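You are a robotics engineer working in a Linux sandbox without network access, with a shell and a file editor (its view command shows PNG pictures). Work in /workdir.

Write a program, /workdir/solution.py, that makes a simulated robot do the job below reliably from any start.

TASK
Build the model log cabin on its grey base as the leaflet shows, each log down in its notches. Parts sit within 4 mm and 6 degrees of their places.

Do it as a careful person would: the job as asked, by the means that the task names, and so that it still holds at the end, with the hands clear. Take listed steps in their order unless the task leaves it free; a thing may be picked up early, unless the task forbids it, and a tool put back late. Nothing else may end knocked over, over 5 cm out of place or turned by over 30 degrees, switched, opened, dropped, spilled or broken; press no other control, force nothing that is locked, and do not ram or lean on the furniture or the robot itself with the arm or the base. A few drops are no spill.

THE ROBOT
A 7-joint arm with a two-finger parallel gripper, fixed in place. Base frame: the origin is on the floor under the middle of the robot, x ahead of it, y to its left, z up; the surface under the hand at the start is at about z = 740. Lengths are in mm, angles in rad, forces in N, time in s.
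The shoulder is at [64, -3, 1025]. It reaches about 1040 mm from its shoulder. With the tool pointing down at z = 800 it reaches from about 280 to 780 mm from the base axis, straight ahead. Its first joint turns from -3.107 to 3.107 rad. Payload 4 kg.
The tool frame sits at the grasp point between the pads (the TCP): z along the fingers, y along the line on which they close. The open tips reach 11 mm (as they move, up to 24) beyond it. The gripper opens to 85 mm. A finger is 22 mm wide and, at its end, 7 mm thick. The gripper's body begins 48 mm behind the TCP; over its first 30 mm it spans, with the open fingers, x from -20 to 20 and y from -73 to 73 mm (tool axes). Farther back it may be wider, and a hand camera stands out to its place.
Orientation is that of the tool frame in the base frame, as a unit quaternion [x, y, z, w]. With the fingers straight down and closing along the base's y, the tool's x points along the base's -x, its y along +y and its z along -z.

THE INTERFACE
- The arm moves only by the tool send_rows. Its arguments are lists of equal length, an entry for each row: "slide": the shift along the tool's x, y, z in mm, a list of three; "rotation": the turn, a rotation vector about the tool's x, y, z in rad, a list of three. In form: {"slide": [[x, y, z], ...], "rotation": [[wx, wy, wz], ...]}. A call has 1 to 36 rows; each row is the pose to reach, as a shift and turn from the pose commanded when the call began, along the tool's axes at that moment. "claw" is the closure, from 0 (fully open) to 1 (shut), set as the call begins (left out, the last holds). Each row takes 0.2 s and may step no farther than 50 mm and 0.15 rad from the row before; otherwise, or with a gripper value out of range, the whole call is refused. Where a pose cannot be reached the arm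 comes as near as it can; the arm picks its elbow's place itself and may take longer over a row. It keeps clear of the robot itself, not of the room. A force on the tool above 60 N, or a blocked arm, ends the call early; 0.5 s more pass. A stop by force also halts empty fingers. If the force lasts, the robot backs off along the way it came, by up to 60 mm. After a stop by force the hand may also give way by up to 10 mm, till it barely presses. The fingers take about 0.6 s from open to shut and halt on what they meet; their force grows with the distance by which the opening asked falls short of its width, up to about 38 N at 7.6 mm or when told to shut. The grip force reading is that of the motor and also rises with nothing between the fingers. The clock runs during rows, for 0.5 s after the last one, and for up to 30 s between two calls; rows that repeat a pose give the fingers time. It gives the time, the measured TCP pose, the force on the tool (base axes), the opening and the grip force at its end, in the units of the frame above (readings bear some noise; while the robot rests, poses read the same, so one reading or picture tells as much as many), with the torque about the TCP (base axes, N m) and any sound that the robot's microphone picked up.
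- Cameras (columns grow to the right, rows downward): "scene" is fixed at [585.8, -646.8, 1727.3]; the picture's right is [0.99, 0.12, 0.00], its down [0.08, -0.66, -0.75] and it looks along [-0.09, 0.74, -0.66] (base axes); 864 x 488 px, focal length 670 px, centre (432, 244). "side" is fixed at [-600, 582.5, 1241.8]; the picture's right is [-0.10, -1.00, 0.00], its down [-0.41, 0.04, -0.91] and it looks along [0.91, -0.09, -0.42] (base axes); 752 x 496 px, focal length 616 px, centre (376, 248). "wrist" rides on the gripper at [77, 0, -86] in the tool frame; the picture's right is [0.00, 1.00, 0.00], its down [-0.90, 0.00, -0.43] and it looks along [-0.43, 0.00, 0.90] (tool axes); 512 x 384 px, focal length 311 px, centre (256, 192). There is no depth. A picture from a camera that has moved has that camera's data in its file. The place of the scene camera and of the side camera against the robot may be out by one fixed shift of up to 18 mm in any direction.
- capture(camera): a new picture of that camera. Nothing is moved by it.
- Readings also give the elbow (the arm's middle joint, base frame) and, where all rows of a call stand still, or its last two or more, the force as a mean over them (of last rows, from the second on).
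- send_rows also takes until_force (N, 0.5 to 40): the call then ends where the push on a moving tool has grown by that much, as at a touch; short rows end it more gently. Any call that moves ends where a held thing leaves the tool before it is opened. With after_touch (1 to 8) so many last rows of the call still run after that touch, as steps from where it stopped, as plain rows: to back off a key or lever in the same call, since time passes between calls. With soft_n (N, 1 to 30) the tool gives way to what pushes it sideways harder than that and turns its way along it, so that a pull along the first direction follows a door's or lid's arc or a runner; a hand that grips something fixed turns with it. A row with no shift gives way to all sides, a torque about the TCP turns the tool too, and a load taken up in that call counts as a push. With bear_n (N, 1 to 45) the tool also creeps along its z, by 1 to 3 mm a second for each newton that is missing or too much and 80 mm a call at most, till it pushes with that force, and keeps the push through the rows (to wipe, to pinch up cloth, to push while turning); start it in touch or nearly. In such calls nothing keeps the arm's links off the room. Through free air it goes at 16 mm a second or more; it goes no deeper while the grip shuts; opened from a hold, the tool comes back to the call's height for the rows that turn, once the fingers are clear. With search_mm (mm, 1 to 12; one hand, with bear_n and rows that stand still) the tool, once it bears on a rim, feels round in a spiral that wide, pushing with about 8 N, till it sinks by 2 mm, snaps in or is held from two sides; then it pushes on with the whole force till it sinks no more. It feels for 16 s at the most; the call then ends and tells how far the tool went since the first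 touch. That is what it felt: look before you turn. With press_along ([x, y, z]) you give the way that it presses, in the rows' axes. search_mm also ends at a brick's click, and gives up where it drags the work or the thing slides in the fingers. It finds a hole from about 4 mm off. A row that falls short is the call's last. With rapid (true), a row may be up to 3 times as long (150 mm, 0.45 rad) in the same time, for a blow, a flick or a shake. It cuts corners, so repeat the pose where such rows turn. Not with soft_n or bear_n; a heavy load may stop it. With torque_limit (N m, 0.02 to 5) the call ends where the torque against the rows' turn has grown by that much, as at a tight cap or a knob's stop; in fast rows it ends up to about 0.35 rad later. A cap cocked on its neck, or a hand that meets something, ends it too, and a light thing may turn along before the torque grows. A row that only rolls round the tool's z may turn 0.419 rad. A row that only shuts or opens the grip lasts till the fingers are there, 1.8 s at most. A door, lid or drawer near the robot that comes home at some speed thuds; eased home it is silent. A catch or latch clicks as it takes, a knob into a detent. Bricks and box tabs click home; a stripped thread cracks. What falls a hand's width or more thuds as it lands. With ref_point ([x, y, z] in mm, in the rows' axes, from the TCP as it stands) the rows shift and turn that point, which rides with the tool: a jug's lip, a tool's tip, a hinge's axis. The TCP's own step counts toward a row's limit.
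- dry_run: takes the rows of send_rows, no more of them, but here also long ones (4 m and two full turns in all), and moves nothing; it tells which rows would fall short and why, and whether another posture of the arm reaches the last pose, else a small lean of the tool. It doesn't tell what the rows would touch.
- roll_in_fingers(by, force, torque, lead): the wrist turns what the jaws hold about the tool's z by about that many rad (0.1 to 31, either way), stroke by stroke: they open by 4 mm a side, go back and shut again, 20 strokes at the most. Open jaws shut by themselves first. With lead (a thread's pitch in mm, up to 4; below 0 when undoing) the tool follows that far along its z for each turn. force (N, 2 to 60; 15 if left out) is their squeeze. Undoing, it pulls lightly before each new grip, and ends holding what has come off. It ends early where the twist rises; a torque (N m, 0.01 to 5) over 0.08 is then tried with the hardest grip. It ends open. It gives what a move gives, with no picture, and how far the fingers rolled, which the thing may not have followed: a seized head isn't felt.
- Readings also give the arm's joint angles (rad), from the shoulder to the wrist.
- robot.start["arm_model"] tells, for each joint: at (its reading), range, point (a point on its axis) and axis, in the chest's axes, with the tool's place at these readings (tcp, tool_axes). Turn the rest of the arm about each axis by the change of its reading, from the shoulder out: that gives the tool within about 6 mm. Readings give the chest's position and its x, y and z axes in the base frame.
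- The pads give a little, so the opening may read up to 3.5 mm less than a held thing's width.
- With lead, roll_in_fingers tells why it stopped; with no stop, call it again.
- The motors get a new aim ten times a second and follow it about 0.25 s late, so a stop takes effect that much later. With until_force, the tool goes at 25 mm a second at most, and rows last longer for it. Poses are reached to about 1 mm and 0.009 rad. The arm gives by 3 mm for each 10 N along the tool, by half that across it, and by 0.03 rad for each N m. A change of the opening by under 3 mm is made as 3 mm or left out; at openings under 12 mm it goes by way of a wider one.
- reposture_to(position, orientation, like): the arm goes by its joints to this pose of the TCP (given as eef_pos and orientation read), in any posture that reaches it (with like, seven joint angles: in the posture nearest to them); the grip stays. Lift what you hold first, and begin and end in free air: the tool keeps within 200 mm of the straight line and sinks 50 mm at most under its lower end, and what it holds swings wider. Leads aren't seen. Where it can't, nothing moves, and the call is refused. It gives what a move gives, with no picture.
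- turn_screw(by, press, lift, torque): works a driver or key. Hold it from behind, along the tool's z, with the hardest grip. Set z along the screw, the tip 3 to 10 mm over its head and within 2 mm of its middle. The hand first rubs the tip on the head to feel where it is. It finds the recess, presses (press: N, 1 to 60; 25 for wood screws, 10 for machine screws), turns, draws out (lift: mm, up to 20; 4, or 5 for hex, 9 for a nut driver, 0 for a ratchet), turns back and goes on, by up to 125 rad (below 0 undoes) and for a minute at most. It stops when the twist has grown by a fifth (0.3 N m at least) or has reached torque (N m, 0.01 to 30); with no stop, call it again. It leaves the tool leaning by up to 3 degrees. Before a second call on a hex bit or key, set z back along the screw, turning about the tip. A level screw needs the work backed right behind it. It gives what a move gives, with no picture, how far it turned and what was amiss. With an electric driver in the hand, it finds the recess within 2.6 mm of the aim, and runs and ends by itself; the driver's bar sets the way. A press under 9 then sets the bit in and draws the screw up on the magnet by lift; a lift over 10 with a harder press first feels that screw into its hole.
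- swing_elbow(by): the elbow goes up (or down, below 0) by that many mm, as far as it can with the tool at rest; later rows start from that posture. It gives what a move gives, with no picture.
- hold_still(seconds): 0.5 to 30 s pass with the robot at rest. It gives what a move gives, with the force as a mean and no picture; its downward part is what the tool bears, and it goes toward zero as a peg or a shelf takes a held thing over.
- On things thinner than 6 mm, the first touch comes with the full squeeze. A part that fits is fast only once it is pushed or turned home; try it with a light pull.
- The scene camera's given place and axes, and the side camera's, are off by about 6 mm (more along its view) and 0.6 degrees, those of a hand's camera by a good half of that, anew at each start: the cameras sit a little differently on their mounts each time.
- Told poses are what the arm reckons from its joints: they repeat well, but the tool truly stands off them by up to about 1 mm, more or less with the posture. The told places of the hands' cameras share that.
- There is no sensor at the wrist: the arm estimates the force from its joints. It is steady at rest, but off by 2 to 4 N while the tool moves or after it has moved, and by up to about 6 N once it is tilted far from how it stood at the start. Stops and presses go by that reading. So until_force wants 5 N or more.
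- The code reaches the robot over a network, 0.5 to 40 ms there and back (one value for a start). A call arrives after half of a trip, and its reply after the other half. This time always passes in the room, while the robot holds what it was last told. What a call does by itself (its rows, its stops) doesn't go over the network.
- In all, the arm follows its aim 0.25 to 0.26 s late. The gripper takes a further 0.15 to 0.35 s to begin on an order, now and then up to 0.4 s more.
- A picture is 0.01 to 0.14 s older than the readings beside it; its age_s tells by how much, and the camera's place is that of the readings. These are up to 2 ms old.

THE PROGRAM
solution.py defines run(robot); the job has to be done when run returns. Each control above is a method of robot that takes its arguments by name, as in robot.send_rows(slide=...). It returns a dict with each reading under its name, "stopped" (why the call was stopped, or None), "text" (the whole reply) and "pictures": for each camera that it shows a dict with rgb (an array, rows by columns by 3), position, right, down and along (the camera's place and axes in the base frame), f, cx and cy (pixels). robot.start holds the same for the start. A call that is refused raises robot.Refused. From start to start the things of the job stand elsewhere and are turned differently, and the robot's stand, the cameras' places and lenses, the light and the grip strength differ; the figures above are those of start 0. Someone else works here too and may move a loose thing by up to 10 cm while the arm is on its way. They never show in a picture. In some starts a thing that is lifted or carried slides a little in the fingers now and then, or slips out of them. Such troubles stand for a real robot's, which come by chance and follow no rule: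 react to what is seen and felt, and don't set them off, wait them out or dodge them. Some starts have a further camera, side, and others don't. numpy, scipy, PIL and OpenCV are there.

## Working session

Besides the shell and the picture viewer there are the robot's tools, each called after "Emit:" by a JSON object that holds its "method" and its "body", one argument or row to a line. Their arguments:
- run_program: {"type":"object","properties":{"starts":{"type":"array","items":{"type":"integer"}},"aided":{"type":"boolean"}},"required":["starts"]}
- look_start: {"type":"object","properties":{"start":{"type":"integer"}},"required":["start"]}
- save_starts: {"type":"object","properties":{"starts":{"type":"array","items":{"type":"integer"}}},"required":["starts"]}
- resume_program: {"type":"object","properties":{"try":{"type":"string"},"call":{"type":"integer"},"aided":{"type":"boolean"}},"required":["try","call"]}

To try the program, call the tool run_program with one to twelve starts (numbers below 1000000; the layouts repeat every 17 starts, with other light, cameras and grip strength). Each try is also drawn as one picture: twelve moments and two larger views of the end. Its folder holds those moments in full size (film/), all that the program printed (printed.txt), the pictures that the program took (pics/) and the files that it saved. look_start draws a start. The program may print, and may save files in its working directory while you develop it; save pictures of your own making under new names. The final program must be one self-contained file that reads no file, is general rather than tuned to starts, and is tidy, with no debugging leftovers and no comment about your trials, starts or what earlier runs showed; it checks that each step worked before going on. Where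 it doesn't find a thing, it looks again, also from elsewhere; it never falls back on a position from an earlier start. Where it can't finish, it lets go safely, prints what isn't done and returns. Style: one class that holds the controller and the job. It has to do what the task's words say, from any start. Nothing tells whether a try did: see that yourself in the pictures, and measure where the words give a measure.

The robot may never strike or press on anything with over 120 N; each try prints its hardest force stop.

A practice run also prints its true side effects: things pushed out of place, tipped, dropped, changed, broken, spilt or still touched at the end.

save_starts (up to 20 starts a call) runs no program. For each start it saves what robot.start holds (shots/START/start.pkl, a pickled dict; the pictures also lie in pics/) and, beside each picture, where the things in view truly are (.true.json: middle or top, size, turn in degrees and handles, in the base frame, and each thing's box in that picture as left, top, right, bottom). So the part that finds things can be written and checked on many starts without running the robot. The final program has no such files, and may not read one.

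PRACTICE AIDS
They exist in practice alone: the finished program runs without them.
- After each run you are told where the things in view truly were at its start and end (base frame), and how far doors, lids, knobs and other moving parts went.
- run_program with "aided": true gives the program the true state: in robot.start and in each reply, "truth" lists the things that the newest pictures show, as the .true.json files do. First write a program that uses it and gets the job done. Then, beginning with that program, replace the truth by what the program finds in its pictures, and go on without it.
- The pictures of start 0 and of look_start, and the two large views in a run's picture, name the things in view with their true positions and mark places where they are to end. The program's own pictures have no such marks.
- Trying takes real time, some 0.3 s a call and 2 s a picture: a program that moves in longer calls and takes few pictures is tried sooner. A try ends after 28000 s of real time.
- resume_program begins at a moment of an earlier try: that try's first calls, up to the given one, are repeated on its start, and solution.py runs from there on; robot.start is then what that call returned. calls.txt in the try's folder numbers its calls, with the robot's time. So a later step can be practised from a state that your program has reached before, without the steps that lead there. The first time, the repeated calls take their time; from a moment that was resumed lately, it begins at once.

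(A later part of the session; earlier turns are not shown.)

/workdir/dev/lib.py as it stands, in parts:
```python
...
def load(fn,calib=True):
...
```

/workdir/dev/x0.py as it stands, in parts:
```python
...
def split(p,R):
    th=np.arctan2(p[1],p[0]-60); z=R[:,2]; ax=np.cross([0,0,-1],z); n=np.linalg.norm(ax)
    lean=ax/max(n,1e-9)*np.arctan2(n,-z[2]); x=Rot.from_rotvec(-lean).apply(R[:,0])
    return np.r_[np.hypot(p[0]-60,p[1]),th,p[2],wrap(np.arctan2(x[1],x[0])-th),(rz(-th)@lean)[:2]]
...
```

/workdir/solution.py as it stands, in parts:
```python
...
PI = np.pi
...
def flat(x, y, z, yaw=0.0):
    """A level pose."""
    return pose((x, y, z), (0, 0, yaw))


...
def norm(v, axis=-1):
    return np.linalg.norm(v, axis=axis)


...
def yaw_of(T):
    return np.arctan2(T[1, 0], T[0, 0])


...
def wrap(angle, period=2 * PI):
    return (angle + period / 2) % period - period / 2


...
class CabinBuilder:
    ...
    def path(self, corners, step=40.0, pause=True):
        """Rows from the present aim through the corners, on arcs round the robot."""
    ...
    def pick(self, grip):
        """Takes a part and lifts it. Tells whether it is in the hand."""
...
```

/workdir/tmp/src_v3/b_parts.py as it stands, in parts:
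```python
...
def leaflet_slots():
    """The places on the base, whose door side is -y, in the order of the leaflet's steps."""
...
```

```bash
cd /workdir; cat src/d_motion.py
```

```text
# ---------------------------------------------------------------- the job

class CabinBuilder:
    """Moves the arm, keeps track of the parts and builds the cabin."""

    def __init__(self, robot):
        self.robot, self.reading = robot, robot.start
        joints = np.array(robot.start['arm_model']['point'])
        self.shoulder = np.array(robot.start['chest position']) + (*joints[0, :2], joints[1, 2])
        self.lens, self.bias = np.eye(4), np.zeros(3)
        self.tint, self.outline, self.bearings, self.level = None, None, None, TABLE
        self.things, self.lost, self.phantoms, self.misses, self.slots = [], [], [], [], leaflet_slots()
        self.base, self.held, self.sought, self.shaken, self.unseen = None, None, None, False, 0
        picture = robot.start['pictures']['wrist']
        self.mount = pose((0, 0, (inv(told_pose(picture)) @ self.tool() @ MOUNT)[2, 3]))
        self.take_in(picture)
        self.aim, self.adrift = self.tool(), False

    # ------------------------------------------------------------ moving

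    def tool(self):
        return pose(self.reading['eef_pos'] + self.bias, Rotation.from_quat(self.reading['orientation']).as_rotvec())

    def send(self, poses, opening=None, touching=False, **options):
        """Runs through the poses, keeping track of the commanded one. Returns why the arm stopped early, or None."""
        if opening is not None:
            options['claw'] = float(np.interp(opening, OPENINGS, CLAWS))
        for first in range(0, len(poses), 36):
            rows = poses[first:first + 36]
            steps = np.array([twist(inv(self.aim) @ T) for T in rows])
            self.reading = self.robot.send_rows(slide=steps[:, :3].tolist(), rotation=steps[:, 3:].tolist(), **options)
            if self.reading['stopped']:
                self.aim, self.adrift = self.tool(), True
                return self.reading['stopped']
            self.aim = rows[-1]
            if not touching:
                miss = twist(inv(self.aim) @ self.tool())
                self.adrift = self.adrift or norm(miss[:3]) > 3 or norm(miss[3:]) > 0.04
                self.aim, self.adrift = self.aim @ untwist(miss * (1 if self.adrift else 0.15)), False
                if norm(miss[:3]) > 15 or norm(miss[3:]) > 0.15:
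                    return 'out of reach'
        return None

    def feel(self, corners, step, force=8):
        """Goes slowly through the corners till the tool meets something."""
        return self.send(self.path(corners, step), touching=True, until_force=force)

    def fingers(self, opening):
        self.send([self.aim] * 2, opening, touching=True)

    def rise(self, height):
        return self.send(self.path([flat(0, 0, height) @ self.aim], 20))

    def polar(self, T):
        """Radius, bearing and height of a tool pose, with its turn and its lean against that bearing."""
        x, y = T[:2, 3] - self.shoulder[:2]
        local = turned(z=-np.arctan2(y, x))[:3, :3] @ T[:3, :3]
        lean = np.cross((0, 0, -1), local[:, 2])
        lean *= np.arctan2(norm(lean), -local[2, 2]) / max(norm(lean), 1e-9)
        return np.r_[np.hypot(x, y), np.arctan2(y, x), T[2, 3], yaw_of(turned(*-lean)[:3, :3] @ local), lean[:2]]

    def cartesian(self, polar):
        radius, bearing, height, turn, *lean = polar
        return flat(*self.shoulder[:2], height, bearing) @ pose((radius, 0, 0), (*lean, 0)) @ turned(z=turn) @ DOWN

    def bearing(self, point):
        return np.arctan2(*(point[:2] - self.shoulder[:2])[::-1])

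    def on_table(self, radius, bearing):
        return np.r_[self.shoulder[:2], self.level] + radius * heading(bearing)

    def posture(self, T):
        """How the arm takes tool poses with its elbow up: the wrist's distance and angles, and the elbow's place."""
        wrist = T[..., :3, 3] - HAND * T[..., :3, 2] - self.shoulder
        span = norm(wrist)[..., None]
        out = wrist / span
        up = (0, 0, 1) - out * out[..., 2:]
        cosine = np.clip((span ** 2 + FOREARM ** 2 - UPPER_ARM ** 2) / (2 * span * FOREARM), -1, 1)
        forearm = out * cosine - up / norm(up)[..., None] * np.sqrt(1 - cosine ** 2)
        x, y, z = np.moveaxis((forearm[..., None] * T[..., :3, :3]).sum(-2), -1, 0)
        elbow = wrist - FOREARM * forearm
        return Record(span=span[..., 0], bend=np.arccos(np.clip(z, -1, 1)), roll=np.abs(np.arctan2(y, x)),
                      backward=(np.cross(forearm, np.cross(up, out)) * T[..., :3, 2]).sum(-1),
                      ahead=(elbow * out)[..., :2].sum(-1) / norm(out[..., :2]),
                      height=elbow[..., 2] + self.shoulder[2])

    def strain(self, T):
        """What tool poses cost the arm; infinite where it can't take them."""
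        arm = self.posture(T)
        cost = (0.1 * arm.roll + ramp(arm.roll, 2.2, 2.7) + 0.5 * ramp(arm.span, SPAN - 20, SPAN)
                + ramp(-arm.bend, -0.5, -0.25) + ramp(arm.backward, -0.1, 0.2))
        fine = (arm.span < SPAN) & (arm.span > 300) & (arm.bend > 0.25) & (arm.bend < 1.95)
        return np.where(fine & (arm.roll < 2.7) & (arm.ahead > 60), cost, np.inf)

    def contorted(self):
        """Whether the arm is bent over backward at the shoulder or the wrist, turned over or wound up."""
        joints = self.reading['joint angles']
        return (min(joints[1], joints[5]) < 0 or max(abs(joints[2]), abs(joints[4]) - 2) > 1.3
                or abs(self.polar(self.aim)[3] - joints[6]) > PI + abs(joints[4]) / 2)

    def straighten(self):
        """Takes the open hand up high, and a contorted arm into its plain posture."""
        self.send(self.path([flat(0, 0, max(0, TABLE + 320 - self.aim[2, 3])) @ self.aim]), 85)
        bearing = self.polar(self.aim)[1]
        for radius, height in itertools.product((420, 480, 360), (330, 400)):
            if self.contorted():
                T = self.cartesian((radius, bearing, TABLE + height, 0, 0, 0))
                with suppress(self.robot.Refused):
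                    self.reading = self.robot.reposture_to(
                        position=T[:3, 3].tolist(), orientation=Rotation.from_matrix(T[:3, :3]).as_quat().tolist(),
                        like=[bearing, 0.3, 0, 1.5, 0, 1.4, 0])
                    self.aim, self.adrift = self.tool(), False

    def raise_elbow(self):
        """Takes back the elbow's drift to the side."""
        sunk = self.posture(self.aim).height - self.reading['elbow'][2]
        if sunk > 20:
            self.reading = self.robot.swing_elbow(by=float(sunk))

    def within_reach(self, T):
        """The tool pose, moved toward or away from the shoulder if it lies too far or too near."""
        wrist = T[:3, 3] - HAND * T[:3, 2] - self.shoulder
        limits = np.sqrt(np.maximum(np.square((290, SPAN + 2)) - wrist[2] ** 2, 0))
        return flat(*(wrist[:2] * (np.clip(1, *limits / norm(wrist[:2])) - 1)), 0) @ T

    def path(self, corners, step=40.0, pause=True):
        """Rows from the present aim through the corners, on arcs round the robot."""
        rows = [self.aim]
        for corner in corners:
            start = self.polar(rows[-1])
            change = self.polar(corner) - start
            length = norm(change[:3] * (1, start[0] + max(change[0], 0), 1))
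            angle = abs(change[1] + change[3]) + norm(change[4:]) + 0.6 * abs(change[1])
            shares = np.linspace(0, 1, int(max(length / step, angle / 0.13)) + 2)[1:]
            rows += [self.within_reach(self.cartesian(start + change * share)) for share in shares]
            rows += rows[-1:] * pause
        return rows[1:]

    def others(self, *parts):
        """All known things but these and the one in the hand."""
        parts += (self.held.part,) if self.held else ()
        return [x for x in self.things if all(x is not part for part in parts)]

    def bodies(self, T, opening=0):
        """The hand at a tool pose and what it holds, as solids with their poses."""
        hand = [(hand_shape(round(max(opening, self.reading['opening']))), T)]
        return hand + [(self.held.part.shape, T @ self.held.seat)] if self.held else hand

    def height(self, T):
        """How far the hand and what it holds are above the table."""
        return min(lowest(*body) for body in self.bodies(T)) - self.level

    def clearance(self, T, most, opening=0):
        """The least distance of the hand and what it holds from all things; the leaflet gets a wider berth."""
        things = self.others()
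        sheet = [x for x in things if x.kind == 'leaflet']
        for body in self.bodies(T, opening):
            most = min(gap(*body, things, most), gap(*body, sheet, most + 12) - 12)
        return most

    def lowered(self, rows):
        """The rows, each as low as the things below allow."""
        drops = np.zeros(len(rows))
        for i, T in enumerate(rows):
            while self.height(T) - drops[i] >= 45 and self.clearance(flat(0, 0, -drops[i] - 10) @ T, 18) >= 17:
                drops[i] += 10
        return [flat(0, 0, -drop) @ T for drop, T in zip(minimum_filter1d(drops, 3), rows)]

    def travel(self, end, opening=None):
        """Goes to a pose over and round all known things; a part is carried low. Returns why it stopped, or None."""
        if not self.held:
            self.raise_elbow()
            if self.contorted():
                self.straighten()
        most, best = -np.inf, None
        ways = itertools.product((35, 50, 65, 85, 110, 140, 180, 230), (0, 70, 140, 220))
        least = 0 if self.held and not self.unseen else 75
        if self.shaken:
            least = max(x.T[2, 3] for x in self.cabin()) - self.level + 75
        for height, inward in sorted(ways, key=lambda way: way[0] + way[1] / 5):
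            corners = [flat(0, 0, max(0, max(height, least) - self.height(T))) @ T for T in (self.aim, end)]
            if inward:
                limit = max(max(self.polar(T)[0] for T in corners) - inward, 400)
                corners[1:1] = [self.cartesian(np.minimum(self.polar(T), (limit, *[np.inf] * 5))) for T in corners]
            rows = self.path(corners, 25, False)[len(self.path(corners[:1], 25, False)) - 1:]
            room = 18.0
            for T in rows[1:]:
                room = min(self.clearance(T, room, opening or 0), self.height(T))
                if room < min(most, 15):
                    break
            if room > most + 1:
                most, best = room, (corners, rows)
            if room >= 15:
                break
        corners, rows = best
        if not self.held:
            if opening and self.clearance(self.aim, 5, opening) < 5:
                self.send(self.path(corners[:1]))
            return self.send(self.path(corners + [end]), opening)
        rows = rows if least else self.lowered(rows)
        return self.send(self.path([rows[0], *rows, rows[-1], end, end], 30, False))
```

View /workdir/tmp/o2.png

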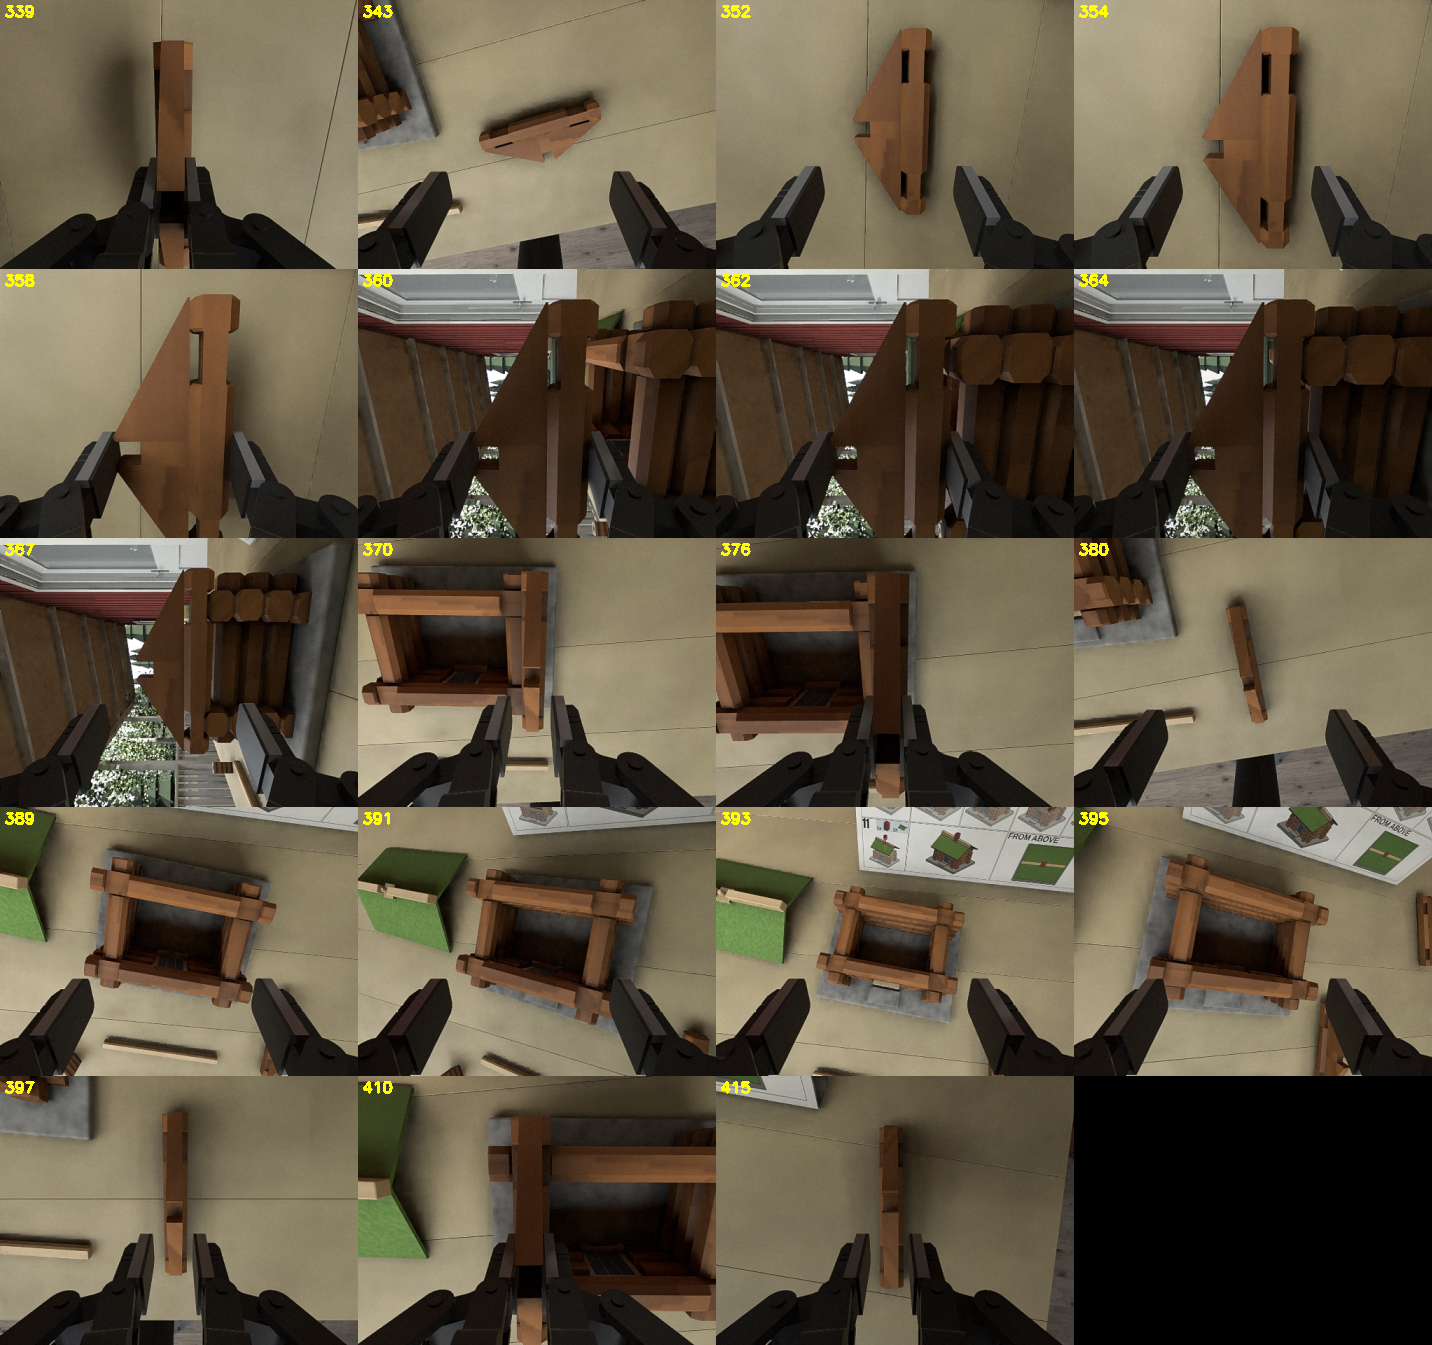

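```bash
cd /workdir; grep -n -A32 'def leaflet_slots' src/b_parts.py; cat > dev/t70.py <<'E'
import sys; sys.path.insert(0,'/workdir')
from solution import *
# base x y yaw | door, then logs as kind x y z yaw (true end poses of the last ten tries)
D={600008:"388 442 47|d 419 414 781 47|c 335 396 765 137|c 336 396 809 136|l 349 480 820 -133|s 378 371 798 -133|s 460 457 776 47|c 432 497 765 -43|c 432 498 809 136|l 419 414 820 47|s 378 371 776 -133|s 460 457 798 46|c 336 396 787 137|c 432 498 787 137|l 349 479 776 47|l 349 480 798 47",
600009:"636 86 -83|d 594 81 781 -84|c 634 156 765 6|c 649 17 765 6|l 690 92 820 -84|s 587 140 776 96|s 601 22 798 -83|c 634 156 787 6|c 650 17 787 6|l 595 81 820 96|s 587 141 798 96|s 601 23 776 -83|c 650 17 809 6|c 634 156 809 6|l 689 92 776 96|l 690 92 798 97",
600010:"509 446 -47|d 478 417 781 -47|c 466 500 765 43|c 562 398 765 43|l 549 481 820 133|s 438 460 798 133|s 519 374 776 -47|c 466 500 787 43|c 562 399 787 43|l 479 416 820 133|s 520 373 798 -47|s 438 460 776 134|c 467 500 809 43|c 562 397 809 -137|l 549 482 798 133|l 549 482 776 -47",
600011:"477 425 -50|d 445 399 781 -50|c 437 483 765 40|c 527 376 765 40|l 519 459 820 -50|s 406 444 776 130|s 484 353 798 -50|c 437 483 787 40|c 527 376 787 40|l 445 398 820 130|s 484 354 776 -50|s 407 444 798 130|c 437 483 809 -140|c 527 375 809 40|l 518 460 776 130|l 519 460 798 -50",
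600012:"419 448 -134|d 389 478 781 -134|c 472 494 765 136|c 375 393 765 136|l 389 477 820 46|s 348 435 798 -133|s 430 520 776 46|c 472 495 787 136|c 375 394 787 136|l 458 412 798 46|s 430 521 798 46|s 348 435 776 -134|c 375 394 809 136|c 472 495 809 -44|l 458 411 776 46|l 458 411 820 -134",
600013:"601 27 173|d 607 68 781 173|c 670 12 765 83|c 531 29 765 83|l 606 68 820 -7|s 666 60 798 -7|s 548 75 776 173|c 671 12 787 83|c 532 29 787 83|l 595 -27 776 -7|s 666 61 776 -7|s 548 75 798 173|c 531 29 809 -97|c 670 12 809 -97|l 595 -27 798 -7|l 595 -27 820 -7",
600014:"763 76 -95|d 721 80 781 85|c 775 145 765 -5|c 763 5 765 -5|l 818 72 798 -95|s 718 20 798 -95|s 727 138 776 85|c 776 145 787 -5|c 764 6 787 -5|l 817 72 820 -95|s 717 20 776 -95|s 727 139 798 85|c 776 145 809 -4|c 764 6 809 175|l 817 71 776 85|l 722 79 820 85",
600015:"448 519 -45|d 419 489 781 -45|c 403 572 765 -135|c 503 474 765 45|l 420 489 820 -45|s 462 448 798 -45|s 376 531 776 135|c 404 572 787 -135|c 503 474 787 45|l 487 558 798 135|s 462 448 776 -45|s 377 531 798 135|c 404 573 809 45|c 503 475 809 -135|l 487 557 776 136|l 487 557 820 135",
600016:"492 355 -39|d 465 322 781 141|c 550 316 787 51|c 442 403 765 51|l 525 397 820 -39|s 511 285 798 -39|s 511 285 776 -39|c 550 315 765 51|c 549 315 809 51|l 464 322 820 -39|s 419 359 776 141|s 419 360 798 141|c 441 403 787 51|c 440 404 809 51|l 525 397 798 -39|l 526 397 776 -39",
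600017:"476 360 -36|d 452 326 781 144|c 537 324 765 -126|c 536 325 787 -126|l 507 405 820 -36|s 404 361 798 144|s 499 292 776 -36|c 424 407 765 -126|c 423 407 787 55|l 451 327 820 -36|s 404 361 776 144|s 500 292 798 -36|c 536 324 809 55|c 423 407 809 55|l 508 405 798 -36|l 508 404 776 -36"}
K=dict(d='door',c='cross log',l='long log',s='short log'); S=leaflet_slots()
for n,t in D.items():
    b,*rows=t.split('|'); x,y,a=map(float,b.split()); best=None
    for dy in np.arange(-8,8.1,.5):      # the reported middle of the base includes its doorstep
        B=flat(x,y,740,np.radians(a))@flat(0,dy,0); e=[]
        for r in rows:
            k,*v=r.split(); v=np.array(v,float)
            T=min((B@s.place for s in S if s.kind==K[k]),key=lambda T:norm(T[:3,3]-v[:3]))
            e.append((norm(T[:2,3]-v[:2]),abs(T[2,3]-v[2]),abs(np.degrees(wrap(np.radians(v[3])-yaw_of(T),PI)))))
        e=np.array(e)
        if best is None or e[:,0].mean()<best[0]: best=(e[:,0].mean(),dy,e.max(0))
    print(n,'base offset',best[1],'max xy, z, deg',best[2].round(1))
E
python dev/t70.py
cd dev; python - <<'E'
import glob,json,cv2,numpy as np
ims=[]
for r in sorted(glob.glob('/workdir/runs/03[89]_*')+glob.glob('/workdir/runs/040_*')):
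    F=sorted(glob.glob(r+'/pics/*_wrist.png'))[-45:]; end=np.array(json.load(open(F[-1][:-3]+'json'))['position']); pick=None
    for f in F:
        a=cv2.imread(f).astype(int); c=a[20:260,150:360]; g=((c[...,1]>c[...,2]+8)&(c[...,1]>c[...,0]+15)).mean()
        br=((c[...,2]>1.35*c[...,1])&(c[...,2]>40)).mean()
        if g<.05 and br>.15 and np.linalg.norm(np.array(json.load(open(f[:-3]+'json'))['position'])[:2]-end[:2])<260: pick=f
    a=cv2.resize(cv2.imread(pick),None,fx=.52,fy=.52,interpolation=cv2.INTER_AREA); cv2.putText(a,r.split('start')[1]+' '+pick.split('/')[-1][:3],(4,190),0,.5,(0,255,255),2); ims.append(a)
cv2.imwrite('/workdir/tmp/o.png',np.vstack([np.hstack(ims[i:i+6]) for i in range(0,18,6)]))
E
```

```text
114:def leaflet_slots():
115-    """The places on the base, whose door side is -y, in the order of the leaflet's steps."""
116-    def across(kind, z):
117-        return [(kind, flat(x, 0, z, PI / 2)) for x in (-70, 70)]
118-
119-    def walls(z):
120-        return [('short log', flat(-59.5, -48, z, PI)), ('short log', flat(59.5, -48, z)), ('long log', flat(0, 48, z))]
121-
122-    steps = [[('door', flat(0, -48, 41))], across('cross log', 25), walls(36), across('cross log', 47), walls(58),
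123-             across('cross log', 69), [('long log', flat(0, y, 80)) for y in (-48, 48)], across('gable', 91),
124-             [('beam', flat(0, 0, 134))], [('roof', flat(0, 0, 97.2))], [('chimney', flat(0, 0, 172.9))]]
125-    return [Record(kind=kind, place=place, step=n, part=None, meant=place, tries=0)
126-            for n, step in enumerate(steps, 1) for kind, place in step]
127-
128-
129-@lru_cache(maxsize=None)
130-def shape_of(kind):
131-    return solid(KINDS[kind].pieces, 12.0 if kind == 'leaflet' else 4.0)
132-
133-
134-@lru_cache(maxsize=None)
135-def cloud_of(kind):
136-    """Points that fill a part."""
137-    shape = shape_of(kind)
138-    grid = box(*(np.linspace(low, high, int((high - low) / 3) + 2)
139-                 for low, high in zip(shape.corners.min(0), shape.corners.max(0))))
140-    return grid[depth(shape, grid) > -0.3]
141-
142-
143-def thing(kind, T, twins=(turned(),)):
144-    """A part at a pose. `place` is its pose on the base once it is built in; `votes` weigh its `twins`."""
145-    return Record(kind=kind, shape=shape_of(kind), T=T, place=None, twins=np.array(twins), votes=np.zeros(len(twins)),
146-                  doubtful=False)
600008 base offset 6.0 max xy, z, deg [1.4 0.  1. ]
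600009 base offset 6.0 max xy, z, deg [1.5 0.  1. ]
600010 base offset 6.0 max xy, z, deg [2.1 0.  1. ]
600011 base offset 6.5 max xy, z, deg [1.4 0.  0. ]
600012 base offset 6.0 max xy, z, deg [1.5 0.  1. ]
600013 base offset 6.5 max xy, z, deg [1.3 0.  0. ]
600014 base offset 7.0 max xy, z, deg [1.2 0.  1. ]
600015 base offset 7.0 max xy, z, deg [1.5 0.  1. ]
600016 base offset 5.5 max xy, z, deg [1.3 0.  0. ]
600017 base offset 6.5 max xy, z, deg [1.4 0.  1. ]
```

```bash
cd /workdir; cmp solution.py runs/040_start600017/solution.py && cmp solution.py runs/038_start348/solution.py && echo "same file as tried"; grep -c '^class ' solution.py; grep -n -i 'print(\|open(\|imwrite\|imread\|pickle\|truth\|trial\|debug\|todo' solution.py; grep -n '#' solution.py | grep -v -- '-----' | cut -c1-170
```

```text
same file as tried
1
1781:            print('The cabin is built.')
1784:            print(f'Not finished: {why}. Not in place: {", ".join(left)}.')
117:    # An edge between two pieces that lie flush is none; of the others, keep the faces on both sides.
```

View /workdir/tmp/o.png

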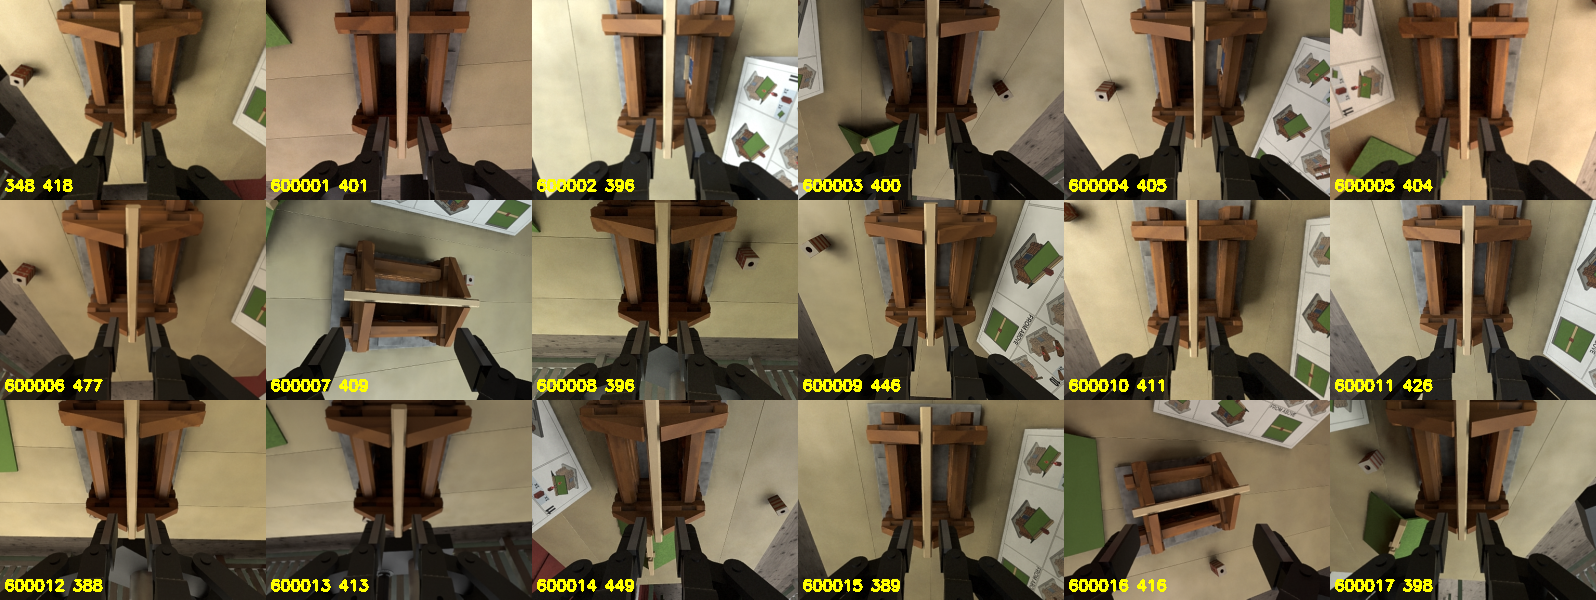

